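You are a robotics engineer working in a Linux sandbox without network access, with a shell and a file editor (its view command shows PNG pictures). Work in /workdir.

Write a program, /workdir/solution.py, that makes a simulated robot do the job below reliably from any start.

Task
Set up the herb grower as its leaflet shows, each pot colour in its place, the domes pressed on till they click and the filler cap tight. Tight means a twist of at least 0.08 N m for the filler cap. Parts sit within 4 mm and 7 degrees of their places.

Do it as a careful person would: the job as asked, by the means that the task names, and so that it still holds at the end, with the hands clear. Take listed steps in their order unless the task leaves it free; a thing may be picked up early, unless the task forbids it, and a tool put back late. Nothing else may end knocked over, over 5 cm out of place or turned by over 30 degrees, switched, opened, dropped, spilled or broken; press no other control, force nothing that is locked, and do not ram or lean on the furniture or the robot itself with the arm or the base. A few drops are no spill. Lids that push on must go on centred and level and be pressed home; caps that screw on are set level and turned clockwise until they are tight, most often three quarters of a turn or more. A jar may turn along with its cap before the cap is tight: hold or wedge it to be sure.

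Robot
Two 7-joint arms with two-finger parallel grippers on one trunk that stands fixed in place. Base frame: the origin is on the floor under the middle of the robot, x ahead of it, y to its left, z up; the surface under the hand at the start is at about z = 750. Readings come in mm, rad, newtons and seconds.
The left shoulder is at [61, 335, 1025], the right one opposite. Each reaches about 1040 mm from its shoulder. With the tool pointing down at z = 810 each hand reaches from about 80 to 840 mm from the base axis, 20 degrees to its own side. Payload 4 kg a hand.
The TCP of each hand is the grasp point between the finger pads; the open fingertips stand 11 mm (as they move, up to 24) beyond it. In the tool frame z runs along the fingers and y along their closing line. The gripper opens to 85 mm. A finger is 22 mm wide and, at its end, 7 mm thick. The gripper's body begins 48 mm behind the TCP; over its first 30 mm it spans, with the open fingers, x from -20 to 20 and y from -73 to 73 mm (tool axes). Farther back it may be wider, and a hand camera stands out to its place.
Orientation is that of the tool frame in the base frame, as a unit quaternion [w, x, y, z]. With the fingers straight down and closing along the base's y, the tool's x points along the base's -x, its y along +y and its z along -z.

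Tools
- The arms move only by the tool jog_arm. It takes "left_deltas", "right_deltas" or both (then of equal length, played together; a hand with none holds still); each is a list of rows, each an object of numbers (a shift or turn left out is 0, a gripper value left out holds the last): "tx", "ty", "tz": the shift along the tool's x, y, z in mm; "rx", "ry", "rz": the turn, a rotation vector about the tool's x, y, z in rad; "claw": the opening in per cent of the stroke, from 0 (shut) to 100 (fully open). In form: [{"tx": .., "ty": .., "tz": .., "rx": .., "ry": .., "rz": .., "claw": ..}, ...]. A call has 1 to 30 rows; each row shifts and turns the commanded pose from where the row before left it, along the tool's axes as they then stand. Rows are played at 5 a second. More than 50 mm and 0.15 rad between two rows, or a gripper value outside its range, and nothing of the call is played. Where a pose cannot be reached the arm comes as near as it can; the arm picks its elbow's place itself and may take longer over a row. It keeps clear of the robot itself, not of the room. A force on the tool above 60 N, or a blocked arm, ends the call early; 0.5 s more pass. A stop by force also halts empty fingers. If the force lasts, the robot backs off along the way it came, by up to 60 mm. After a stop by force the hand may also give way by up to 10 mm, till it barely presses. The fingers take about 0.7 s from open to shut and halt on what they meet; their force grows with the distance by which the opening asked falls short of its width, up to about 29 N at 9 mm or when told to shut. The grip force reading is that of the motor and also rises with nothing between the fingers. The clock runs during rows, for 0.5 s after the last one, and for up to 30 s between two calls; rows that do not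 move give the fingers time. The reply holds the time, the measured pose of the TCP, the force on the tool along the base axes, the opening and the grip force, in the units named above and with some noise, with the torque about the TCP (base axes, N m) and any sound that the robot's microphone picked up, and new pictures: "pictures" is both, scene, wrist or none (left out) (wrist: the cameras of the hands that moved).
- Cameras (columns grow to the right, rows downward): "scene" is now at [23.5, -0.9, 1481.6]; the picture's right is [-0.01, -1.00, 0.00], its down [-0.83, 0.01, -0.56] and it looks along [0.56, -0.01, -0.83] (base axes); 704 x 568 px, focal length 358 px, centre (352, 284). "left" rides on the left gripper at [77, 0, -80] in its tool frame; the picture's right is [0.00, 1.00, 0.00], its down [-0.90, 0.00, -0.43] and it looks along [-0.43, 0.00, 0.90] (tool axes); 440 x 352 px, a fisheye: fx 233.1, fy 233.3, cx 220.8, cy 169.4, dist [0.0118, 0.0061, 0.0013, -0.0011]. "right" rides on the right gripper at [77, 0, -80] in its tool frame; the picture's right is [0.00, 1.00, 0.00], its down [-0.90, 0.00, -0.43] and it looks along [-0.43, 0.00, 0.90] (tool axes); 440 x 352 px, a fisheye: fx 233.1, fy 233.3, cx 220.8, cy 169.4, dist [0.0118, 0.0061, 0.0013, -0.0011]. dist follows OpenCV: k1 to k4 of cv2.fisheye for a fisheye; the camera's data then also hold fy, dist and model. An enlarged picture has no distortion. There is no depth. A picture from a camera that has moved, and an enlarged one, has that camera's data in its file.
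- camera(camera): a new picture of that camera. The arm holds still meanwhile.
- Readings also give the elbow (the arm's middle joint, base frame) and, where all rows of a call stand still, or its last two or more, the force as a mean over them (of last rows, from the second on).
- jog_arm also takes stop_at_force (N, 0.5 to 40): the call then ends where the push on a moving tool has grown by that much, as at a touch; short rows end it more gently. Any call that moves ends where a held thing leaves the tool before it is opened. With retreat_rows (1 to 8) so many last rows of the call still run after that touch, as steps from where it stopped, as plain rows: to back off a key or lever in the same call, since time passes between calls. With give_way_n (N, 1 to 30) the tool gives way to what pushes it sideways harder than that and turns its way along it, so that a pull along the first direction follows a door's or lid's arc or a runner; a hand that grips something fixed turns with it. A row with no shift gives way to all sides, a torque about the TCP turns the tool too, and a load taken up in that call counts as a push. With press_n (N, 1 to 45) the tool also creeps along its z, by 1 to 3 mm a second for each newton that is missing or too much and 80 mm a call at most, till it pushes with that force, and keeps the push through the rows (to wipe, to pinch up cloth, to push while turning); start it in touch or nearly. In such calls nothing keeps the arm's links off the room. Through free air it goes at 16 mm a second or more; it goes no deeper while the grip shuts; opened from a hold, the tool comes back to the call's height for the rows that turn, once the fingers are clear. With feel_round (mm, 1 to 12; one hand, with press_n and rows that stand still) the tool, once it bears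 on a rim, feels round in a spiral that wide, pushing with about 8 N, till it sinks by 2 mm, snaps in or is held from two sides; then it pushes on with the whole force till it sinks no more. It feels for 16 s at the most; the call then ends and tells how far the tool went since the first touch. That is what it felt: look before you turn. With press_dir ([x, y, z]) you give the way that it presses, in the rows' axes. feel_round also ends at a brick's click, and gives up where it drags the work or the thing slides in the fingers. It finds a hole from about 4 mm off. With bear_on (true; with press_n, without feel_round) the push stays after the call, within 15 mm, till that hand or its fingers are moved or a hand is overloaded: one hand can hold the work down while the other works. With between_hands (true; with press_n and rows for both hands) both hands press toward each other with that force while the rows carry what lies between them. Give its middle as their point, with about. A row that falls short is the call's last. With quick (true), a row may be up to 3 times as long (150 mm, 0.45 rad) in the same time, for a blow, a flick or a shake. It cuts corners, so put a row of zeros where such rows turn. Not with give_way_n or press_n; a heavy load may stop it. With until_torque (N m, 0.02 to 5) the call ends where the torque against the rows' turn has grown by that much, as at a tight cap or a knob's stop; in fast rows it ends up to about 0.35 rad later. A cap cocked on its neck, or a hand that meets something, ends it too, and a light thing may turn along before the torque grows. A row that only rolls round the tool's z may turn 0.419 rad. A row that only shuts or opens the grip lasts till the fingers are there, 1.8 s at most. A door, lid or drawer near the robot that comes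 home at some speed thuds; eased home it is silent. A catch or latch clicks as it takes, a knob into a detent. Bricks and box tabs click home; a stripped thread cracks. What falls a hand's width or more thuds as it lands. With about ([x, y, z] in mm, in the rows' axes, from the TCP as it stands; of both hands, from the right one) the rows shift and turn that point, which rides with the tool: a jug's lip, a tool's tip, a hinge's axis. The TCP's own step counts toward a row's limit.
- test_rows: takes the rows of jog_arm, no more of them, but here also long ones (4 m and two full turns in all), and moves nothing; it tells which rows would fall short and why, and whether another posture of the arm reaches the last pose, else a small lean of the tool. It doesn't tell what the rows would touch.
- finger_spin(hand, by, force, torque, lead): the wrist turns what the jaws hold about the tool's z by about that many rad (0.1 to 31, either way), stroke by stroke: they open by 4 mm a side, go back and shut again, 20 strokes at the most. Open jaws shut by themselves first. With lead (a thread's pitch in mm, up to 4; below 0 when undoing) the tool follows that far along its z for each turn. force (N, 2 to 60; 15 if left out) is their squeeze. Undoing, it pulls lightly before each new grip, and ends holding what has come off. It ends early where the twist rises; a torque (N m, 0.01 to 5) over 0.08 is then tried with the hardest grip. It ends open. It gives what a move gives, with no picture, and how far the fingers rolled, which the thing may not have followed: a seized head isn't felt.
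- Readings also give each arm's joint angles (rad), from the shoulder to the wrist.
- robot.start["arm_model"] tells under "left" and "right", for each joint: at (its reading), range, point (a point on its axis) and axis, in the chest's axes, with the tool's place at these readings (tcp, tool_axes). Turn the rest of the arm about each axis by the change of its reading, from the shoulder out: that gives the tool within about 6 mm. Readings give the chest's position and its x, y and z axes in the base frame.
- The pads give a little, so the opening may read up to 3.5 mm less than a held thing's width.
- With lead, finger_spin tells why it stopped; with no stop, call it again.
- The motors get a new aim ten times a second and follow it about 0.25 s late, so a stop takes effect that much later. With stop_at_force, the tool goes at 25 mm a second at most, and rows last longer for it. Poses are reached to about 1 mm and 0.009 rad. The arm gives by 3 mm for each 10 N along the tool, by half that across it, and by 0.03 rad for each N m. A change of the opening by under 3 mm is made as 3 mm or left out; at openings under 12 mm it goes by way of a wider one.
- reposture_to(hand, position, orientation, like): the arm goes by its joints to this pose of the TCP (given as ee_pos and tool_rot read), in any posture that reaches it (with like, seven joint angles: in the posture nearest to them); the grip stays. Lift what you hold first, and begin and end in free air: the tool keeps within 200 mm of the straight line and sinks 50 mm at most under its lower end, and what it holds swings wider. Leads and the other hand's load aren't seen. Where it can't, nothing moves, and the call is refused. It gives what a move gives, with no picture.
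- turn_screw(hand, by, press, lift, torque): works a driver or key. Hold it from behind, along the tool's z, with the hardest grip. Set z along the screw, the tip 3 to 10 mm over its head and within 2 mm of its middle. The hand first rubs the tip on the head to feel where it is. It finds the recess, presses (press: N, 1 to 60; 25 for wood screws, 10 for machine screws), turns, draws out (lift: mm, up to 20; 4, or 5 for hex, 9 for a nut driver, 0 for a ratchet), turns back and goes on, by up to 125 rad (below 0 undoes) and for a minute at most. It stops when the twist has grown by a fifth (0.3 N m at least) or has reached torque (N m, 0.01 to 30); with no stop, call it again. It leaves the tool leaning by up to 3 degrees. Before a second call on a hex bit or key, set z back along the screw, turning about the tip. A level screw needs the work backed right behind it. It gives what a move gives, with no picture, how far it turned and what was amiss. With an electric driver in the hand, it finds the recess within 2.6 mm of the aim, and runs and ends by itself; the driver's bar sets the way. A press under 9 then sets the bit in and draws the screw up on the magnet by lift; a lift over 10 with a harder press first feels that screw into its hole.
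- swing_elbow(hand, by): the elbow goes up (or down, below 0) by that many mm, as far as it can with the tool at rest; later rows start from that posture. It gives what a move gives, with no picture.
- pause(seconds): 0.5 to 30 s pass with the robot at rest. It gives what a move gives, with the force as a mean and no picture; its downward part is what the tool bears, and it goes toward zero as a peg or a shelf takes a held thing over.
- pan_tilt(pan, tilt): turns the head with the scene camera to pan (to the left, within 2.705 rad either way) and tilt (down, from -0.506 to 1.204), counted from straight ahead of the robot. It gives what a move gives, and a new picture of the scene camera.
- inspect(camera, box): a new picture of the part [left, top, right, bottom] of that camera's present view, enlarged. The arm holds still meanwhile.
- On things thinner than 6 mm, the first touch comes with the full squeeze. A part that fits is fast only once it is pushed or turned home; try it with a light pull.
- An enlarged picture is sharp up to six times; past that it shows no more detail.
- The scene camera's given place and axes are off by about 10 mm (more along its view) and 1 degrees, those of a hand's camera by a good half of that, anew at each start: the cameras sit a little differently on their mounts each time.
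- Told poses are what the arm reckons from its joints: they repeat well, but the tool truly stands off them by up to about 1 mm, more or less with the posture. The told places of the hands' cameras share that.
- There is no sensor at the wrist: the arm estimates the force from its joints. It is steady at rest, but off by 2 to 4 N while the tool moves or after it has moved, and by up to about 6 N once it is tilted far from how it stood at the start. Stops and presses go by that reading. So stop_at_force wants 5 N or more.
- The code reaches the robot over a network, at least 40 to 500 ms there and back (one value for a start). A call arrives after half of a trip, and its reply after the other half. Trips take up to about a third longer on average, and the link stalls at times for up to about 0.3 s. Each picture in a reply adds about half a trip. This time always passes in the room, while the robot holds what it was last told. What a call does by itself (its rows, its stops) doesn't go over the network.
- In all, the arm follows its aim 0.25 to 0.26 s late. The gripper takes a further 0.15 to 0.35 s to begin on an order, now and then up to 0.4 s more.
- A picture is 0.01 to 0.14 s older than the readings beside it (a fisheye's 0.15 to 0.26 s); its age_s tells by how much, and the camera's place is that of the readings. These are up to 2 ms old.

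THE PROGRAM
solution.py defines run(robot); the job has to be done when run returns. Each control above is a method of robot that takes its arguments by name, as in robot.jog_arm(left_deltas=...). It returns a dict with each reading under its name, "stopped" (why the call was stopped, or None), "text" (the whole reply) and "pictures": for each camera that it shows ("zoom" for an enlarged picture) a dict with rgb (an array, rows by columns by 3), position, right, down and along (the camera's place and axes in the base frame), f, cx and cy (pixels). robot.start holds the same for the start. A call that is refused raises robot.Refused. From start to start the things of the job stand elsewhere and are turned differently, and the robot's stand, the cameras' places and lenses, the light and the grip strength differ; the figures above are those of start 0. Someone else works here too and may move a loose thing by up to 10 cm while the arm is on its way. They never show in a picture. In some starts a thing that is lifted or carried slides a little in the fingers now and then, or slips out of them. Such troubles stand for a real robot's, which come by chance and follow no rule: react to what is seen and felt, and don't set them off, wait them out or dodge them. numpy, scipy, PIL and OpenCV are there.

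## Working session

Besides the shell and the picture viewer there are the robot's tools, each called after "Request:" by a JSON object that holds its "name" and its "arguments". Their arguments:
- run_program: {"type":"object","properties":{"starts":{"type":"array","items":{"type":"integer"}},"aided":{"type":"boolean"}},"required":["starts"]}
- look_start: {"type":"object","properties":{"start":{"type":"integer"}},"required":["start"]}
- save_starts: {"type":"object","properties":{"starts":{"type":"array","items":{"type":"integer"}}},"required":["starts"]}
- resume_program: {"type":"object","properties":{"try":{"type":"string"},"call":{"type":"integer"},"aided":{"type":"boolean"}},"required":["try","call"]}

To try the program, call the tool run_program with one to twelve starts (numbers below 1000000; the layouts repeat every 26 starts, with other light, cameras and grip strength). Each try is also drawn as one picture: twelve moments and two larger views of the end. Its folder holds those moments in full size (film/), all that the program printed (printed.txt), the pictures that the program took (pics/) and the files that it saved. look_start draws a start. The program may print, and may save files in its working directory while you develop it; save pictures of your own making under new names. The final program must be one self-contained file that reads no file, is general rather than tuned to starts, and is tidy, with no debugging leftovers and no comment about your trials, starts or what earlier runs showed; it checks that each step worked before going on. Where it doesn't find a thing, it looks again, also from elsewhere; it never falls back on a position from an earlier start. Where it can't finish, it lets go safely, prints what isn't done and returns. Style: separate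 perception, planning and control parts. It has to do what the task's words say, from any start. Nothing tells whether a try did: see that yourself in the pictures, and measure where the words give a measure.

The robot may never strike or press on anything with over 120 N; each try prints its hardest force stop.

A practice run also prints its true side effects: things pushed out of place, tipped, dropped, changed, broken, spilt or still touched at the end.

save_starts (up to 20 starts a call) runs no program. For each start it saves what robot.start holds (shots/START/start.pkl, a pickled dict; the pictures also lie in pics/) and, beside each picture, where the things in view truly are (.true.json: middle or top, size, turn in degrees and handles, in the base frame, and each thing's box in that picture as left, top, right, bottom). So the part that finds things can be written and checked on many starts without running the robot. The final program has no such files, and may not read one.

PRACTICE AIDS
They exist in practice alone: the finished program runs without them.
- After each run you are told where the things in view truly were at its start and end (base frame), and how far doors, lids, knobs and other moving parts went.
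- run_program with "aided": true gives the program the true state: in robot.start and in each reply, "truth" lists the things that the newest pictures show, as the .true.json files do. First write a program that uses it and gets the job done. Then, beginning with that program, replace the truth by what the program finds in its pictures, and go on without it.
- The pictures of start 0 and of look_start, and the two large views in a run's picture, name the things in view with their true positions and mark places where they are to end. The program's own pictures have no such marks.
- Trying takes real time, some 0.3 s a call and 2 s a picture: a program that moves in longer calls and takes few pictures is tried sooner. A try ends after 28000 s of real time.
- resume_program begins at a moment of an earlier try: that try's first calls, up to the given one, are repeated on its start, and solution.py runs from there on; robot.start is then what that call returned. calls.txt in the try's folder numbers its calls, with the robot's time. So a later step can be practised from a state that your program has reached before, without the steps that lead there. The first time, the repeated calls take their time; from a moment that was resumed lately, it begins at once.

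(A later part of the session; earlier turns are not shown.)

```bash
cd /workdir; cat dev/p5*.py
```

```text
# ======================================================================================
# The job
# ======================================================================================

def around(point, radius):
    return point + radius * np.vstack([np.eye(3), -np.eye(3)])


class Job:
    def __init__(self, robot):
        self.hands = {hand.side: hand for hand in (Hand(robot, 'left'), Hand(robot, 'right'))}
        self.bench = None
        self.seats = leaflet()
        self.failed = []                        # the plans for the present step that came to nothing
        self.grower_found = False               # whether the grower has been looked for anew in this step

    # ---- Getting about ---------------------------------------------------------------------

    @staticmethod
    def home(hand):
        return Pose((420, 520 * hand.side, 1080), pointing(0, 10 * DEG))

    def route(self, hand, goal, gap):
        points = hand.points(max(hand.gap, gap or 0))
        if self.bench is None:
            return [goal]
        low = bool(hand.kind) and self.bench.accounts_for_all(hand.kind)
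        return plan_route(hand.side, hand.pose, goal, points, Relief(self.bench), low)

    def go(self, hand, goal, gap=None):
        """Takes a hand to a pose over whatever is in the way, with the other hand parked."""
        other = self.hands[-hand.side]
        if not other.parked:
            self.park(other)
        self._travel(hand, goal, gap)

    def _travel(self, hand, goal, gap):
        route = self.route(hand, goal, gap)
        if not hand.reaches(route):
            self.unwind(hand, goal)
            route = self.route(hand, goal, gap)
            if not hand.reaches(route):
                raise OutOfReach(f'the {hand.name} arm does not reach {goal.p.round()}')
        hand.follow(route, gap)

    def unwind(self, hand, toward):
        """Gives an arm a fresh posture, high over the near part of the table, for going on toward a pose."""
        route = self.route(hand, Pose((min(hand.pose.p[0], 540), hand.pose.p[1], 1060), hand.pose.R), None)
        while len(route) > 1 and not hand.reaches(route):
            route = route[:len(route) // 2]
        hand.follow(route)
        goal = Pose((480, np.clip(toward.p[1], *sorted((50 * hand.side, 520 * hand.side))), 1080), toward.R)
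        hand.reposture(goal if strain(hand.side, goal) < 2 else self.home(hand))

    def park(self, hand):
        self._travel(hand, self.home(hand), None)
        if abs(hand.joints - posture(hand.side, hand.pose)[0]).max() > 1.2:
            hand.reposture(self.home(hand))
        hand.parked = True

    # ---- Looking ---------------------------------------------------------------------------

    def sweep(self, hand, shift=0):
        """Views from above of one hand's half of the table."""
        views = []
        for x, y in ((430, 440), (720, 440), (720, 150), (430, 150)):
            self.go(hand, Pose((x, (y + shift) * hand.side, 1150), pointing(0, 25 * DEG)), STROKE)
            views.append(hand.look(half=125))
        return views

    def circle(self, hand, tank, turned=0):
        """Views of the tank from three sides."""
        views = []
        for yaw, tilt, distance in ((-75, 5, 230), (-10, 40, 210), (60, 10, 230)):
            R = pointing((yaw + turned) * hand.side * DEG, tilt * DEG)
            self.go(hand, viewpoint(R, tank.pose((0, 0, TANK_RIM)), distance))
            views.append(hand.look(half=150))
        return views

    def survey(self):
        """Finds the tank, learns on it how the hand cameras sit, and maps the table."""
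        for hand in self.hands.values():
            hand.reposture(self.home(hand))
            hand.parked = True
        for shift, turned in ((0, 0), (-70, 25), (50, -20)):
            overhead = [view for hand in self.hands.values() for view in self.sweep(hand, shift)]
            tank = find_tank(overhead)
            if tank:
                self.bench = Bench(tank)
                close = [view for side in (-1, 1) for view in self.circle(self.hands[side], tank, turned)]
                cameras = [view.camera for view in calibrate(overhead + close, tank)]
                if all(cameras.count(hand.camera) >= 3 for hand in self.hands.values()):
                    self.bench.notice(overhead)
                    self.bench.carve(overhead)
                    self.seats[0].part = tank
                    return
        raise Trouble('the tank cannot be made out')

    def look_at(self, hand, point, R, distance, half=120, taken=()):
        """A view of a point from about this far, with the hand in about this orientation."""
        pose = plan_view(hand.side, point, R, distance, self.bench, taken)
        if pose is None:
            raise OutOfReach(f'the {hand.name} hand cannot get to see {point.round()}')
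        self.go(hand, pose, STROKE)
        return hand.look(half=half)

    def study(self, thing, views=(), hand=None):
        """A round part as views from three sides show it, some of them at hand; None if it isn't there."""
        hand, views = hand or self.hands[1 if thing.middle[1] > self.bench.tank.middle[1] else -1], list(views)
        while len(views) < 3:
            views.append(self.look_at(hand, thing.middle, hand.pose.R if views else pointing(0), 180, 100, views))
        return self.bench.study(views, thing)

    def search(self, kind):
        """Looks over the whole table again, from new places, until a part of this kind shows."""
        for shift in (60, -70):
            for hand in self.hands.values():
                self.bench.notice(self.sweep(hand, shift))
            if self.bench.parts(kind):
                return
        raise Trouble(f'no {kind.name} is in sight')

    def find_grower(self, hand):
        """Looks for the grower from high above where it was."""
        for yaw, tilt in ((0, 15), (-60, 5), (60, 5)):
            view = self.look_at(hand, self.bench.tank.pose((0, 0, TANK_RIM)), pointing(yaw * DEG, tilt * DEG), 350, 135)
            if self.bench.track_grower(view, far=True):
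                self.grower_found = True
                return
        raise Trouble('the grower cannot be made out')

    # ---- Taking a part ---------------------------------------------------------------------

    def choose(self, seat, put_down_before):
        """A loose part for a seat, and a plan for it; if none seems to offer a grasp, they get a closer look."""
        if not self.bench.parts(seat.kind):
            self.search(seat.kind)
        parts = sorted(self.bench.parts(seat.kind), key=lambda part: length(part.middle - seat.pose.p))
        sure = [part for part in parts if self.bench.credit(part) > SURE]
        doubtful = [part for part in parts if part not in sure]
        cramped = None
        for thing in chain(sure, map(self.study, doubtful + sure) if seat.kind.is_round else doubtful):
            plan = thing and plan_part(thing, seat, self.bench, put_down_before, self.failed)
            if plan and plan.cost < CRAMPED:
                return thing, plan
            cramped = (thing, plan) if plan else cramped
        if cramped:
            return cramped
        raise Trouble(f'no grasp on a {seat.kind.name} is free')

    def confirm(self, hand, thing, R):
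        """A part as it shows from close by; if it is gone, None, and a wider look is taken."""
        view = self.look_at(hand, thing.middle, R, 150 + thing.kind.size * 0.8)
        self.bench.notice([view])
        for part in self.bench.loose:
            if part.kind is thing.kind and length(part.middle - thing.middle) < 20:
                plain = share_shown(view, part, self.bench.built) > 0.7 and part.score > SURE
                if part.kind.is_round and not (plain and part.upright and not self.failed
                                               and fit_resting([view], part, 3.0, self.bench.built)[1] > 0.8):
                    part = self.study(part, [view], hand)
                    plain = part is not None
                if plain:
                    return part
                break
        self.bench.doubts.append(thing)
        self.bench.notice([self.look_at(hand, thing.middle, R, 330)])
        return None

    def take(self, seat, put_down_before):
        """Picks up a part for a seat; gives the hand and its plan."""
        for _ in range(8):
            thing, plan = self.choose(seat, put_down_before)
            hand = self.hands[plan.side]
            try:
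                thing = self.confirm(hand, thing, plan.pick.R)
                closer = thing and plan_part(thing, seat, self.bench, put_down_before, self.failed, (hand.side,))
                plan = closer or plan
                if closer and self.grasp(hand, thing, plan):
                    return hand, plan
            except OutOfReach as trouble:
                print(f'Trying another way: {trouble}.')
            self.failed.append(plan)
        raise Trouble(f'no {seat.kind.name} could be picked up')

    def is_still_there(self, hand, thing):
        """Whether a part is where it is taken to be, as seen from just above it."""
        view = hand.look(thing.pose(thing.kind.skin * 1.15))
        pose, quality = fit_resting([view], thing, 3.0, self.bench.things(but=thing))
        return quality > 0.42 and length(pose(thing.kind.middle) - thing.middle) < 4.5

    def grasp(self, hand, thing, plan):
        """Comes down over a part and grips it; tells whether that worked."""
        tips = plan.pick(hand_skin(plan.gap, plan.grip.width))[:, 2].min()
        over = plan.pick.shifted(Z * (thing.top + 14 - tips))
        unseen = Relief(self.bench).depth(over(hand_skin(plan.gap, plan.grip.width)), 2)
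        self.go(hand, over.shifted(Z * max(0.0, unseen + 8)), plan.gap)
        if unseen > -8 and hand.feel_to(over):
            print(f'Something is in the way to the {thing.kind.name}.')
            hand.rise(50)
            return False
        if not self.is_still_there(hand, thing):
            print(f'The {thing.kind.name} is not where it was.')
            return False
        low_enough = plan.pick.p[2] + 3
        if not hand.feel_to(plan.pick, expected=low_enough) or hand.pose.p[2] < low_enough:
            if hand.grasp(thing, plan.grip):
                self.bench.loose.remove(thing)
                return True
            hand.set_gap(plan.gap)
        print(f'The fingers missed the {thing.kind.name}.')
        hand.rise(50)
        return False

    def put_down(self, hand, pose, drop=0.0):
        """Sets the held part down to lie in this pose, letting go of it this far above."""
        goal = pose @ hand.hold.inverse()
        self.go(hand, goal.shifted(Z * (drop + 15)))
        hand.feel_to(goal.shifted(Z * (drop or -8)), 2.5, expected=goal.p[2] + 2)
        self.bench.loose.append(Thing(hand.kind, hand.load.pose.shifted(Z * (goal.p[2] - hand.pose.p[2]))))
        hand.release()
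        hand.rise(40)

    # ---- Mounting it -----------------------------------------------------------------------

    @staticmethod
    def check_hold(hand, view):
        """Measures how the part sits between the fingers; tells whether it has slid far."""
        before = hand.load
        known = view, before, hand.grip, hand.pose.R @ hand.axes, hand.gap
        pose, quality = fit_held(*known)
        slid, quality_if_slid = fit_held(*known, slid=True)
        if quality_if_slid > (0.7 if quality < 0.45 else max(0.92, quality + 0.1)):
            pose, quality = slid, quality_if_slid
        if quality > 0.35:
            hand.hold = hand.pose.inverse() @ pose
        return length(hand.load.pose.p - before.pose.p) > 6

    def find_mouth(self, hand, view, seat):
        """Brings a seat's place up to date with a view from above it; tells whether it shows there."""
        if seat.mouth is None:
            return True
        carrier = seat.carrier
        covers = [hand.load] + [thing for thing in self.bench.built[2:] if thing is not carrier and thing.kind is not PLUG]
        yaws = np.arange(-1, 1.1, 0.5) * DEG if seat.kind is DECK else (0.0,)
        pose, quality = seek(view, Thing(seat.mouth, carrier.pose), 4, 0.5, yaws, covers)
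        if quality > 0.6:
            self.bench.move_grower(pose @ carrier.pose.inverse())
        return quality > 0.6

    def aim(self, hand, seat, symmetry):
        """From above the seat, measures how the part sits in the hand and where the seat is; gives the tool's goal."""
        for _ in range(3):
            seated = Thing(seat.kind, seat.pose @ symmetry)
            goal = seated.pose @ hand.hold.inverse()
            self.go(hand, hover_pose(goal, seated, seat, hand.points(hand.gap), Relief(self.bench)))
            load = hand.load
            view = hand.look(np.vstack([load.pose(load.kind.skin), around(seat.pose.p + Z * seat.entry, 32)]))
            if not self.check_hold(hand, view):
                break
        if not self.find_mouth(hand, view, seat) and not self.grower_found:
            raise Trouble(f'the place for the {seat.kind.name} is not where it was')
        return seat.pose @ symmetry @ hand.hold.inverse()

    @staticmethod
    def lower(hand, seat, goal, drop):
        """Lowers the part into its seat and presses it home if it needs that; tells whether it went in."""
        end, mouth = goal.shifted(Z * (drop + seat.thread)), goal.shifted(Z * seat.entry)
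        deep_enough = end.p[2] + max(2.5, 0.4 * (seat.entry - drop - 20))
        hand.follow([Pose((*goal.p[:2], hand.pose.p[2]), goal.R), mouth.shifted(Z * 7)])
        if not hand.feel_to(mouth.shifted(-Z * 4), 2.0, expected=np.inf if seat.push else deep_enough):
            hand.feel_to(end.shifted(-Z * (0 if drop else 5)), expected=deep_enough)
        if seat.push or hand.pose.p[2] > deep_enough:
            hand.press(min(seat.push or 6, 12))
        if hand.pose.p[2] > deep_enough and 'snap' not in hand.sounds:
            hand.press(max(seat.push, 8), feel_round=3)
        if seat.kind is DOME and 'snap' not in hand.sounds and hand.pose.p[2] < deep_enough + 1:
            hand.press(seat.push)
        went_in = 'snap' in hand.sounds or hand.pose.p[2] < deep_enough
        hand.relax()
        return went_in

    def insert(self, hand, seat, plan):
        for _ in range(3):
            if self.lower(hand, seat, self.aim(hand, seat, plan.symmetry), plan.drop):
                return
        raise Trouble(f'the {seat.kind.name} does not go in')

    def press_on(self, hand, seat):
        """Presses on the top of a dome that sits in its pot, with the fingers shut; tells whether it clicks."""
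        top = seat.pose.p + Z * (seat.kind.height + tip_reach(0))
        R = min((pointing(yaw * DEG) for yaw in range(0, 360, 30)), key=lambda R: strain(hand.side, Pose(top, R)))
        self.go(hand, Pose(top + Z * 30, R), 0)
        hand.feel_to(Pose(top, R), 2.5, expected=top[2] + 12)
        hand.press(seat.push)
        hand.relax()
        hand.rise(30)
        return 'snap' in hand.sounds

    @staticmethod
    def tighten(hand):
        """Screws the cap down; tells whether the twist rose, and rose again at once on a second try."""
        for _ in range(4):
            rolled, stopped = hand.screw(16, CAP_TORQUE)
            if stopped and rolled < 0.8:
                return True
        return False

    def check_seated(self, hand, seat):
        """Looks at a seat; gives the pose of the part there (None if none shows), and whether it sits as it should."""
        kind, views = seat.kind, []
        covers = self.bench.things()
        top = seat.pose(kind.middle) + Z * (kind.height / 2 - 5)
        for R in (hand.pose.R, pointing(bearing(hand.pose.R[:, 0]) + np.pi / 2, 50 * DEG)):
            views.append(self.look_at(hand, top, R, 130 + kind.size * 0.6, 110))
            self.bench.track_grower(views[-1], [Thing(kind, seat.pose)])
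            thing = Thing(kind.seated, seat.pose)
            pose, quality = fit(views, thing, (2.5, 2.5, 3, 0.03, 0.03, 0.02), 5.0, covers=covers)
            off = pose(kind.middle) - thing.middle
            if quality > 0.6 and off[2] < 3 and length(off[:2]) < 8 and angle_between(pose.R[:, 2], Z) < 6 * DEG:
                if kind is POLE:
                    return fit(views, thing, (0.2, 0.2, 0, 0.02, 0.02, 0.01), 3.0, pivot=seat.pose.p, covers=covers)[0], True
                return seat.pose, True
        return pose if quality > 0.6 else None, False

    def finish(self, hand, seat):
        """Makes fast the part that the hand has brought into its seat, and books it as mounted if it is."""
        if seat.kind is CAP:
            fast = self.tighten(hand)
            hand.rise(45)
        else:
            hand.release()
            hand.rise(45)
            fast = seat.kind is not DOME or 'snap' in hand.sounds or self.press_on(hand, seat)
        pose, sits = self.check_seated(hand, seat)
        self.book(seat, pose or seat.pose, fast and (sits or pose is None))

    def book(self, seat, pose, mounted):
        thing = Thing(seat.kind, pose)
        (self.bench.built if mounted else self.bench.loose).append(thing)
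        seat.part = thing if mounted else None

    def is_occupied(self, hand, seat):
        """Whether a part has got into a seat unawares; it is made fast and booked, or else noted as loose."""
        pose, sits = self.check_seated(hand, seat)
        if sits and seat.kind is DOME and 'snap' not in hand.sounds:
            self.press_on(hand, seat)
            pose, sits = self.check_seated(hand, seat)
        if pose:
            self.book(seat, pose, sits and seat.kind is not CAP)
        return pose is not None

    def find_fallen(self, hand, seat):
        """Looks for a part that has left the fingers: in its seat if that is near, and on the table below."""
        place, R = hand.pose.p * (1, 1, 0) + Z * TABLE, hand.pose.R
        hand.rise(40)
        if length((place - seat.pose.p)[:2]) > 60 + seat.kind.size / 2 or not self.is_occupied(hand, seat):
            self.bench.notice([self.look_at(hand, place, R, 330)])

    def attempt(self, seat, put_down_before):
        """One go at bringing a part to its seat; tells whether it was only put down on the way."""
        hand, plan = self.take(seat, put_down_before)
        hand.sounds = ''
        try:
            try:
                if seat.kind is CAP and length(plan.origin.p - seat.pose.p) < 12:
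                    hand.unscrew()
                if plan.seat is not seat:
                    self.put_down(hand, plan.seat.pose @ plan.symmetry, plan.drop)
                    return True
                self.insert(hand, seat, plan)
            except Trouble as trouble:
                if not hand.kind:
                    raise
                print(f'Putting the {seat.kind.name} back: {trouble}.')
                self.failed.append(plan)
                self.put_down(hand, plan.origin)
                self.find_grower(hand)
                if seat.kind.is_round:
                    self.is_occupied(hand, seat)
                return False
        except Slipped as trouble:
            print(f'Looking again: {trouble}.')
            self.find_fallen(hand, seat)
            return False
        self.finish(hand, seat)
        return False

    def mount(self, seat):
        """Tries until a part is in this seat."""
        put_down_before, restarts, self.failed, self.grower_found = False, 0, [], False
        for _ in range(8):
            try:
                put_down_before = self.attempt(seat, put_down_before)
            except Trouble as trouble:
                restarts += 1
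                if restarts > 2:
                    raise
                print(f'Starting this step anew: {trouble}.')
                self.clear_hands()
                self.search(seat.kind)
            if seat.part:
                print(f'The {seat.kind.name} is in place.')
                return
        raise Trouble(f'the {seat.kind.name} could not be mounted')

    def clear_hands(self):
        """Sets down whatever a hand holds, and takes both hands out of the way as far as they will go."""
        for hand in self.hands.values():
            try:
                if hand.kind:
                    self.lay_aside(hand)
                if not hand.parked:
                    self.park(hand)
            except Trouble as trouble:
                print(f'The {hand.name} hand could not be cleared: {trouble}.')

    def lay_aside(self, hand):
        """Sets the held part on a free spot of the table as it hangs in the hand."""
        load = hand.load
        for pose in free_spots(load, load.pose.R, Relief(self.bench), self.bench.tank.middle[1]):
            if strain(hand.side, pose @ hand.hold.inverse()) < 2:
                self.put_down(hand, pose)
                return
        raise Trouble(f'there is no room for the {load.kind.name}')

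    def build(self):
        if not self.bench:
            self.survey()
        for seat in self.seats:
            if not seat.part:
                self.mount(seat)


def run(robot):
    job = Job(robot)
    try:
        job.build()
    except Trouble as trouble:
        print(f'Giving up: {trouble}.')
    finally:
        job.clear_hands()
        missing = [seat.kind.name for seat in job.seats[1:] if not seat.part]
        print('Not in place: ' + ', '.join(missing) + '.' if missing else 'The herb grower is set up.')
```

```bash
cd /workdir; cat dev/p2*.py | head -420
```

```text
# ======================================================================================
# Perception
# ======================================================================================

def disc(radius):
    size = 2 * max(1, int(round(radius))) + 1
    return cv2.getStructuringElement(cv2.MORPH_ELLIPSE, (size, size))


def log_colour(rgb):
    """Brightness, red over green and blue over green, as logarithms."""
    value = np.log(cv2.GaussianBlur(rgb.astype(np.float32), (0, 0), 0.8) + 6)
    return np.stack([value.mean(-1), value[..., 0] - value[..., 1], value[..., 2] - value[..., 1]], -1)


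def wood_colour(rgb):
    """The log colour of the table top in a wide picture: the reference for that camera's colours."""
    colour = log_colour(rgb).reshape(-1, 3)
    light, red, blue = colour.T
    return np.median(colour[(light > 4.2) & (abs(red - 0.07) < 0.15) & (blue > -0.6) & (blue < -0.13)], axis=0)


def fill(mask, pixels, value=1):
    """Paints the convex hull of some pixels."""
    hull = cv2.convexHull(np.round(np.clip(pixels, -1e4, 1e4) * 16).astype(np.int32))
    cv2.fillConvexPoly(mask, hull, value, cv2.LINE_8, 4)


def sample(image, pixels):
    pixels = pixels.astype(np.float32)
    return cv2.remap(image, pixels[..., 0], pixels[..., 1], cv2.INTER_LINEAR, borderMode=cv2.BORDER_REPLICATE)


class Camera:
    """What has been learnt about one camera: its colour cast and how it sits off its told place."""

    def __init__(self, name, rgb):
        self.name = name
        self.wood = wood_colour(rgb)
        self.mount = np.zeros(6)


class View:
    """A picture without distortion, with the place that it was taken from."""

    def __init__(self, picture, camera, fingers):
        u, _, v = np.linalg.svd(np.array([picture['right'], picture['down'], picture['along']]).T)
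        self.told = Pose(picture['position'], u @ v)
        self.camera = camera
        self.f = picture['f']
        self.centre = np.array([picture['cx'], picture['cy']]) - 0.5
        self.rgb = cv2.GaussianBlur(picture['rgb'].astype(np.float32), (0, 0), 0.6)
        self.colour = log_colour(picture['rgb']) - camera.wood
        self.shape = self.rgb.shape[:2]
        self.grain = float(np.median(np.linalg.norm(np.gradient(self.rgb, axis=1), axis=-1)))
        self.fingers = fingers                  # solids of the hand that stand in the view
        self._likeness = {}

    @property
    def blind(self):
        return self.cover(self.fingers, self.f / 90)

    def eye(self, mount=None):
        mount = self.camera.mount if mount is None else mount
        return self.told @ Pose(mount[:3], turn(mount[3:]))

    def project(self, points, mount=None):
        local = self.eye(mount).inverse()(points)
        return local[..., :2] / np.maximum(local[..., 2:], 5) * self.f + self.centre

    def unproject(self, pixel, z):
        eye = self.eye()
        ray = eye.R @ np.r_[(np.asarray(pixel) - self.centre) / self.f, 1]
        return eye.p + ray * (z - eye.p[2]) / min(ray[2], -1e-3)

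    def scale(self, point):
        """Pixels per mm at a point."""
        return self.f / max(20.0, self.eye().inverse()(point)[2])

    @property
    def table_scale(self):
        return self.scale(self.unproject(np.array(self.shape[::-1]) / 2, TABLE + 25))

    def holds(self, pixels, margin=0):
        return np.all((pixels >= margin) & (pixels <= np.array(self.shape[::-1]) - 1 - margin), axis=-1)

    def cover(self, solids, grow=0):
        """The mask of the pixels that some solids cover."""
        mask = np.zeros(self.shape, np.uint8)
        for solid in solids:
            fill(mask, self.project(solid))
        return (cv2.dilate(mask, disc(grow)) if grow else mask) > 0

    def shows(self, points, covers=()):
        """Which points are in the picture, behind neither the fingers nor any of some things."""
        eye, pixels = self.eye(), self.project(points)
        shown = self.holds(pixels, 4) & (eye.inverse()(points)[:, 2] > 20)
        shown[shown] = ~self.blind[tuple(np.round(pixels[shown]).astype(int).T[::-1])]
        for cover in covers:
            rays = unit(points[shown] - eye.p)
            if np.any(np.linalg.norm(np.cross(rays, cover.middle - eye.p), axis=1) < 0.8 * cover.kind.size):
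                shown[shown] = ~cover.hides(eye.p, points[shown])
        return shown

    def likeness(self, colour):
        """For each pixel, from 0 to 1, how much it looks like this colour."""
        if colour not in self._likeness:
            self._likeness[colour] = self._compute_likeness(colour).astype(np.float32)
        return self._likeness[colour]

    def _compute_likeness(self, colour):
        light, red, blue = np.moveaxis(self.colour, -1, 0)
        plain = ramp(red, 0.1, 0.05) * ramp(red, -0.3, -0.2) * ramp(blue, 0.55, 0.42)
        if colour == 'green':
            return ramp(red, -0.18, -0.32) * ramp(blue, 0.35, 0.2)
        if colour == 'yellow':
            return ramp(blue, -0.2, -0.4) * ramp(red, -0.15, -0.05) * ramp(red, 0.42, 0.3)
        if colour == 'purple':
            return ramp(blue, 0.45, 0.65) * ramp(red, 0.02, 0.14)
        if colour == 'orange':
            in_glare = ramp(light, -0.45, -0.3) * ramp(red, 0.22, 0.32) * ramp(blue, -0.4, -0.3) * ramp(blue, 0.05, -0.05)
            return np.maximum(in_glare, ramp(red, 0.28, 0.42) * ramp(blue + 0.4 * red, 0.02, -0.1))
        if colour == 'red':
            return ramp(red, 0.35, 0.6) * ramp(blue + 0.4 * red, -0.05, 0.1) * ramp(blue, 0.55, 0.4)
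        if colour == 'peat':
            return (ramp(red, 0.04, 0.09) * ramp(red, 0.45, 0.33) * ramp(light, -0.05, -0.25)
                    * ramp(blue, -0.42, -0.28) * ramp(blue, 0.3, 0.18))
        if colour == 'brown':
            peat = self.likeness('peat')
            sprout = np.maximum(ramp(red + blue, -0.08, -0.16), ramp(light, -0.6, -0.75) * ramp(blue, 0.1, 0.05))
            near_peat = cv2.dilate(cv2.erode(peat, disc(1)), disc(7 * self.table_scale))
            return np.maximum(peat, sprout * ramp(red, 0.14, 0.1) * near_peat)
        if colour == 'dark':
            return plain * ramp(blue, 0.08, 0.16) * ramp(light, -0.25, -0.45)
        if colour == 'grey':
            return plain * ramp(blue, 0.11, 0.18) * ramp(light, -0.5, -0.3)
        if colour == 'wood':
            return (ramp(red, -0.13, -0.08) * ramp(red, 0.4, 0.3) * ramp(light + ramp(red, 0.1, 0.2), -0.75, -0.6)
                    * ramp(blue, -0.3, -0.2) * ramp(blue - 0.1 * ramp(light, -0.1, 0.1) - 0.3 * np.maximum(red, 0), 0.08, 0.05))
        return plain * ramp(light, -0.7, -0.45) * ramp(self._narrow(blue), 0.04, 0.12)

    def _narrow(self, channel):
        """What stands out of a channel over no more than a dome's width: not glare, nor large grey things."""
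        radius = 26 * self.table_scale
        step = max(1, int(radius / 8))
        small = cv2.resize(np.maximum(channel, -0.02), None, fx=1 / step, fy=1 / step, interpolation=cv2.INTER_AREA)
        broad = cv2.morphologyEx(small, cv2.MORPH_OPEN, disc(radius / step))
        return channel - cv2.resize(broad, self.shape[::-1])


# ---- Fitting a shape to the edges in pictures ----------------------------------------------

def contour(view, pose, solid, spacing=4.0):
    """Points of a convex solid along its outline in a view, with the outward directions in the picture."""
    pixels = view.project(pose(solid))
    order = cv2.convexHull(pixels.astype(np.float32), returnPoints=False)[:, 0]
    start, end = order, np.roll(order, -1)
    sides = pixels[end] - pixels[start]
    lengths = np.linalg.norm(sides, axis=1) + 1e-9
    ends = np.cumsum(lengths)
    along = np.linspace(0, ends[-1], int(np.clip(ends[-1] / spacing, 16, 240)), endpoint=False)
    side = np.searchsorted(ends, along, 'right')
    share = 1 - (ends[side] - along) / lengths[side]
    points = solid[start[side]] + share[:, None] * (solid[end[side]] - solid[start[side]])
    normals = unit(sides[side][:, ::-1] * (1, -1))
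    normals *= np.sign(np.sum(normals * (view.project(pose(points)) - pixels[order].mean(0)), axis=1))[:, None]
    return points, normals


def depth_inside(pixels, corners):
    """How many pixels deep some pixels lie inside the convex hull of the corners."""
    hull = cv2.convexHull(corners.astype(np.float32))
    return np.array([cv2.pointPolygonTest(hull, (float(u), float(v)), True) for u, v in pixels])


def outline(view, kind, pose):
    """The points of a part that make edges from a view's standpoint, with their outward directions."""
    found = []
    for index, mark in enumerate(kind.marks):
        points, normals = contour(view, pose, mark)
        pixels = view.project(pose(points))
        flat = np.ptp(mark[:, 2]) == 0
        covers = kind.solids[index + 1:len(kind.marks)] if flat else kind.marks[:index] + kind.marks[index + 1:]
        keep = np.ones(len(points), bool)
        for cover in covers:
            keep &= depth_inside(pixels, view.project(pose(cover))) < -1
        found.append((points[keep], normals[keep]))
    for upper, lower in kind.holes:
        for edge, other in [(upper, lower)] if upper is lower else [(upper, lower), (lower, upper)]:
            points, normals = contour(view, pose, edge)
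            keep = depth_inside(view.project(pose(points)), view.project(pose(other))) > -0.05
            found.append((points[keep], -normals[keep]))
    for ring in kind.rings if view.scale(pose.p) > 3 else ():
        points, normals = contour(view, pose, ring)
        keep = np.sum(points[:, :2] * (pose.inverse()(view.eye().p) - points)[:, :2], axis=1) > 0
        found.append((points[keep], normals[keep]))
    return [np.vstack(column) for column in zip(*found)]


def share_shown(view, thing, covers=()):
    """The share of a part's outline that is in sight in a view."""
    if view.eye().inverse()(thing.middle)[2] < 30 or not view.holds(view.project(thing.middle), -300):
        return 0.0
    return view.shows(thing.pose(outline(view, thing.kind, thing.pose)[0]), covers).mean()


class Edges:
    """The edges found in one view near where a part's outline is expected."""

    def __init__(self, view, kind, pose, covers, reach):
        self.view = view
        points, normals = outline(view, kind, pose)
        shown = view.shows(pose(points), covers)
        points, normals = points[shown], normals[shown]
        self.expected = len(points)
        if not self.expected:
            self.points, self.normals, self.pixels = points, normals, normals
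            return
        pixels = view.project(pose(points))
        span = int(np.ceil(2 * reach))
        steps = np.arange(-span - 5, span + 6) / 2
        lines = pixels[:, None] + normals[:, None] * steps[None, :, None]
        along = normals[:, None, ::-1] * (1.5, -1.5)
        slope = np.gradient(sum(sample(view.rgb, lines + along * side) for side in (-1, 0, 1)) / 3, 0.5, axis=1)
        strength, weight, least = np.linalg.norm(slope, axis=-1) / np.sqrt(3), 1, max(1.8, view.grain)
        if kind.shading:
            strength = np.maximum(0, -kind.shading * slope[..., 2 if kind.shading > 0 else 1])
        elif kind.shading == 0 or kind.rings and view.scale(pose.p) > 3:
            least = max(0.9, view.grain)
        else:
            like = sample(view.likeness(kind.colour), lines)
            weight = (0.1 + np.roll(like, 4, axis=1)) * (1 - 0.8 * np.roll(like, -4, axis=1))
        peak = (strength >= np.roll(strength, 1, axis=1)) & (strength >= np.roll(strength, -1, axis=1))
        merit = (np.sqrt(strength) * weight * peak * np.exp(-0.5 * (steps / reach) ** 2))[:, 5:-5]
        rows, best = np.arange(len(points)), merit.argmax(1) + 5
        before, at, after = (strength[rows, best + shift] for shift in (-1, 0, 1))
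        offset = steps[best] + 0.25 * (before - after) / np.minimum(before - 2 * at + after, -1e-6)
        keep = (merit.max(1) > 0) & (at > least)
        self.points, self.normals = points[keep], normals[keep]
        self.pixels = (pixels + normals * offset[:, None])[keep]

    def misses(self, pose, mount=None):
        """How far, in pixels, the outline at this pose lies off the found edges."""
        return np.sum((self.view.project(pose(self.points), mount) - self.pixels) * self.normals, axis=1)


def robust_solve(misses, start, sigma, tolerance):
    """The parameters that best remove the misses, disregarding outliers, held near zero by their sigmas."""
    x = start.copy()
    for _ in range(4):
        now = misses(x)
        slopes = np.array([(misses(x + step) - now) / 0.01 for step in np.diag(sigma * 0.01)]).T
        weighted = slopes.T * (0.5 / (1 + (now / tolerance) ** 2) ** 2)
        x -= sigma * np.linalg.solve(weighted @ slopes + np.eye(len(x)), weighted @ now + x / sigma)
    return x


def agreement(edges, poses):
    """The share of the expected outline that has an edge right on it, with the part at its pose for each view."""
    hits = sum(np.sum(abs(e.misses(pose)) < max(1.0, 0.35 * e.view.scale(pose.p))) for e, pose in zip(edges, poses))
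    return hits / max(20, sum(e.expected for e in edges))


def fit(views, thing, sigma, reach=5.0, axes=np.eye(3), pivot=None, covers=()):
    """The pose at which a part's outline lies on the edges in some views, and how well it does.

    `sigma` tells how far the part may be off along and about the axes; `covers` are things that may hide it.
    Several close views may each see it up to a millimetre off, since the arm's place is known no better.
    """
    slack = len(views) > 1 and min(view.scale(thing.middle) for view in views) > 1.2
    sigma = np.r_[np.maximum(sigma, 1e-5), np.full(3 * len(views) * slack, 0.3)]
    pivot = thing.middle if pivot is None else pivot

    def posed(x):
        return thing.pose.moved(np.r_[axes @ x[:3], axes @ x[3:6]], pivot)

    def as_seen(x):
        pose = posed(x)
        return [pose.shifted(np.tanh(shift)) for shift in x[6:].reshape(-1, 3)] if slack else [pose] * len(views)

    def misses(x):
        return np.concatenate([e.misses(pose) for e, pose in zip(edges, as_seen(x))])

    x = np.zeros(len(sigma))
    for share in (1, 0.6, 0.3, 0.15, 0.1):
        reaches = [max(2.0, share * reach * view.scale(thing.middle)) for view in views]
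        edges = [Edges(view, thing.kind, pose, covers, r) for view, pose, r in zip(views, as_seen(x), reaches)]
        x = robust_solve(misses, x, sigma, max(reaches) / 2.5)
    return posed(x), agreement(edges, as_seen(x))


class Scanner:
    """Scores poses of a part by how much of its outline they put within about `step` mm of edges in a view."""

    def __init__(self, view, thing, step, covers=()):
        self.view = view
        self.blur = max(1.0, 0.5 * step * view.scale(thing.middle))
        image = np.log(cv2.GaussianBlur(view.rgb, (0, 0), self.blur) + 20)
        across, down = (cv2.Sobel(image, cv2.CV_32F, *order, ksize=1) * self.blur for order in ((1, 0), (0, 1)))
        self.tensor = np.dstack([(across * across).sum(-1), 2 * (across * down).sum(-1), (down * down).sum(-1)])
        self.unknown = (view.blind | view.cover(solids_of(covers), 3)).astype(np.float32)

    def scores(self, thing, twists, pivot, samples=200):
        """The score of the part as each of some twists about a pivot moves it."""
        points, normals = outline(self.view, thing.kind, thing.pose)
        points, normals = (rows[::len(points) // samples + 1] for rows in (thing.pose(points), normals))
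        weights = np.c_[normals[:, 0] ** 2, normals.prod(1), normals[:, 1] ** 2]
        like, aside = self.view.likeness(thing.kind.colour), 2.5 * self.blur * normals
        scores = []
        for batch in np.array_split(twists, len(twists) // 2000 + 1):
            turns = Rotation.from_rotvec(batch[:, 3:]).as_matrix()
            pixels = self.view.project((points - pivot) @ turns.transpose(0, 2, 1) + pivot + batch[:, None, :3])
            tensors = sample(self.tensor, pixels)
            score = (np.sum(tensors * weights, axis=-1) / (tensors[..., 0] + tensors[..., 2] + 0.03 ** 2)) ** 2
            if thing.kind.shading != 0 and not thing.kind.rings:
                score += 0.5 * (sample(like, pixels - aside) - sample(like, pixels + aside))
            scores.append(np.where(self.view.holds(pixels) & (sample(self.unknown, pixels) < 0.5), score, 0.3).mean(1))
        return np.concatenate(scores)


def seek(view, thing, reach, step, yaws=(0.0,), covers=()):
    """Like `fit`, for a part that may have slid this far on its support and turned by one of some yaws."""
    shifts = np.arange(-reach, reach + step / 2, step)
    places = box(shifts, shifts, yaws)
    twists = np.c_[places[:, :2], np.zeros((len(places), 3)), places[:, 2]]
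    scores = Scanner(view, thing, step, covers).scores(thing, twists, thing.middle)
    scores -= 0.03 * np.linalg.norm(places[:, :2], axis=1) / reach
    near = Thing(thing.kind, thing.pose.moved(twists[scores.argmax()], thing.middle))
    return fit([view], near, (2 * step, 2 * step, 0, 0, 0, 0.03 * (len(yaws) > 1)), 2 * step, covers=covers)


def fit_held(view, load, grip, axes, gap, slid=False):
    """The pose of a part between the fingers, and how well it fits.

    The axes are those at the time of the grasp: level across the fingers, along their closing line, and up.
    A part can be off along the first; one that has slid also along the last and about the second.
    """
    pivot, kind = load.pose(grip.point), load.kind.held
    if kind.is_round:
        kind = kind.squeezed(load.pose.R.T @ axes[:, 1], min(1, (gap + 0.8) / grip.width))
    thing = Thing(kind, load.pose)
    lever = np.linalg.norm(kind.points - grip.point, axis=1).max()
    for step, counts in ((1.2, (7, 8, 10)), (0.5, (4, 4, 4))) if slid else ((0.5, (8, 0, 0)),):
        steps = box(*(np.arange(-count, count + 1) * step for count in counts))
        twists = np.c_[steps[:, :2] @ axes[:, [0, 2]].T, np.outer(steps[:, 2] / lever, axes[:, 1])]
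        scores = Scanner(view, thing, step).scores(thing, twists, pivot) - 0.006 * np.linalg.norm(steps, axis=1)
        thing.pose = thing.pose.moved(twists[scores.argmax()], pivot)
    sigma = (1, 0.3, 1, 0.005, 0.02, 0.005) if slid else (1, 0.3, 0.08, 0.003, 0.003, 0.005)
    return fit([view], thing, sigma, 1.0, axes, pivot)


def fit_resting(views, thing, reach=5.0, covers=(), height=0.0):
    """Fits a part that can only slide and turn on its support."""
    spins = 0 if thing.kind.is_round and abs(thing.pose.R[2, 2]) > 0.9 else 0.1
    return fit(views, thing, (reach, reach, height, 0, 0, spins), reach, covers=covers)


def fit_free(views, thing, covers=()):
    """The likeliest poses of a round part that may stand, lie or lean in any way, by views from several sides."""
    kind, beside = thing.kind, [cover for cover in covers if cover.top > thing.middle[2]]
    scanners = {step: [Scanner(view, thing, step, beside) for view in views] for step in (4, 2)}

    def placed(pose, vector, step, count):
        """The best score and pose of the part once it is turned by a vector of its own frame and shifted about."""
        guess = Thing(kind, pose @ Pose().moved(np.r_[0, 0, 0, vector], kind.middle))
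        shifts = box(*[np.arange(-count, count + 1) * step] * 3)
        scores = sum(scanner.scores(guess, np.c_[shifts, 0 * shifts], guess.middle, 50) for scanner in scanners[step])
        return scores.max(), guess.pose.shifted(shifts[scores.argmax()])

    tilts = [tilt * turn(Z * yaw) @ Y for tilt in np.arange(0, 181, 22.5) * DEG
             for yaw in np.linspace(0, 2 * np.pi, max(1, round(16 * np.sin(tilt))), endpoint=False)]
    coarse = sorted((placed(Pose(thing.middle - kind.middle), tilt, 4, 4) for tilt in tilts), key=lambda way: -way[0])
    poses = []
    for pose in [placed(pose, flip, 4, 1)[1] for _, pose in coarse[:5] for flip in (0 * Y, np.pi * Y)]:
        _, pose = max((placed(pose, tilt, 2, 3) for tilt in plate(*[(-0.17, 0, 0.17)] * 2, 0)), key=lambda way: way[0])
        for reach in (4.0, 3.0):
            pose, _ = fit(views, Thing(kind, pose), (3, 3, 3, 0.15, 0.15, 0.15), reach, covers=covers)
        poses.append(pose)
    return poses


# ---- Finding parts by colour and silhouette ------------------------------------------------

class Finder:
    """Matches the silhouettes of one kind of part to the patches of its colour in one view."""

    def __init__(self, view, kind, floor, covers):
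        self.view, self.kind, self.floor = view, kind, floor
        scale = view.table_scale
        self.shrink = min(1.0, (100 if kind.size > 100 else 36) / (kind.size * scale))
        self.scale = scale * self.shrink
        self.border = int(kind.size * self.scale) + 8
        like = view.likeness(kind.colour)
        if kind.size < 100:
            like = cv2.morphologyEx(like, cv2.MORPH_CLOSE, disc(2.5 * scale))
        self.like = self._shrunk(like, 0)
        self.known = self._shrunk((~(view.blind | view.cover(covers, 2))).astype(np.float32), 0)
        self.like *= self.known

    def _shrunk(self, image, outside):
        small = cv2.resize(image, None, fx=self.shrink, fy=self.shrink, interpolation=cv2.INTER_AREA)
        return cv2.copyMakeBorder(small, *[self.border] * 4, cv2.BORDER_CONSTANT, value=outside)

    def _project(self, points):
        return (self.view.project(points) + 0.5) * self.shrink - 0.5 + self.border

    def _unproject(self, pixel, z):
        return self.view.unproject((pixel - self.border + 0.5) / self.shrink - 0.5, z)

    def _silhouette(self, pose):
        """The part's mask, and the pixel at which that mask begins."""
        marks = [self._project(pose(mark)) for mark in self.kind.marks]
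        corner = np.floor(np.vstack(marks).min(0)).astype(int) - 5
        size = np.minimum(np.ceil(np.vstack(marks).max(0)).astype(int) + 6 - corner, 400)
        mask = np.zeros(size[::-1], np.uint8)
        for mark in marks:
            fill(mask, mark - corner)
        for upper, _ in self.kind.holes:
```

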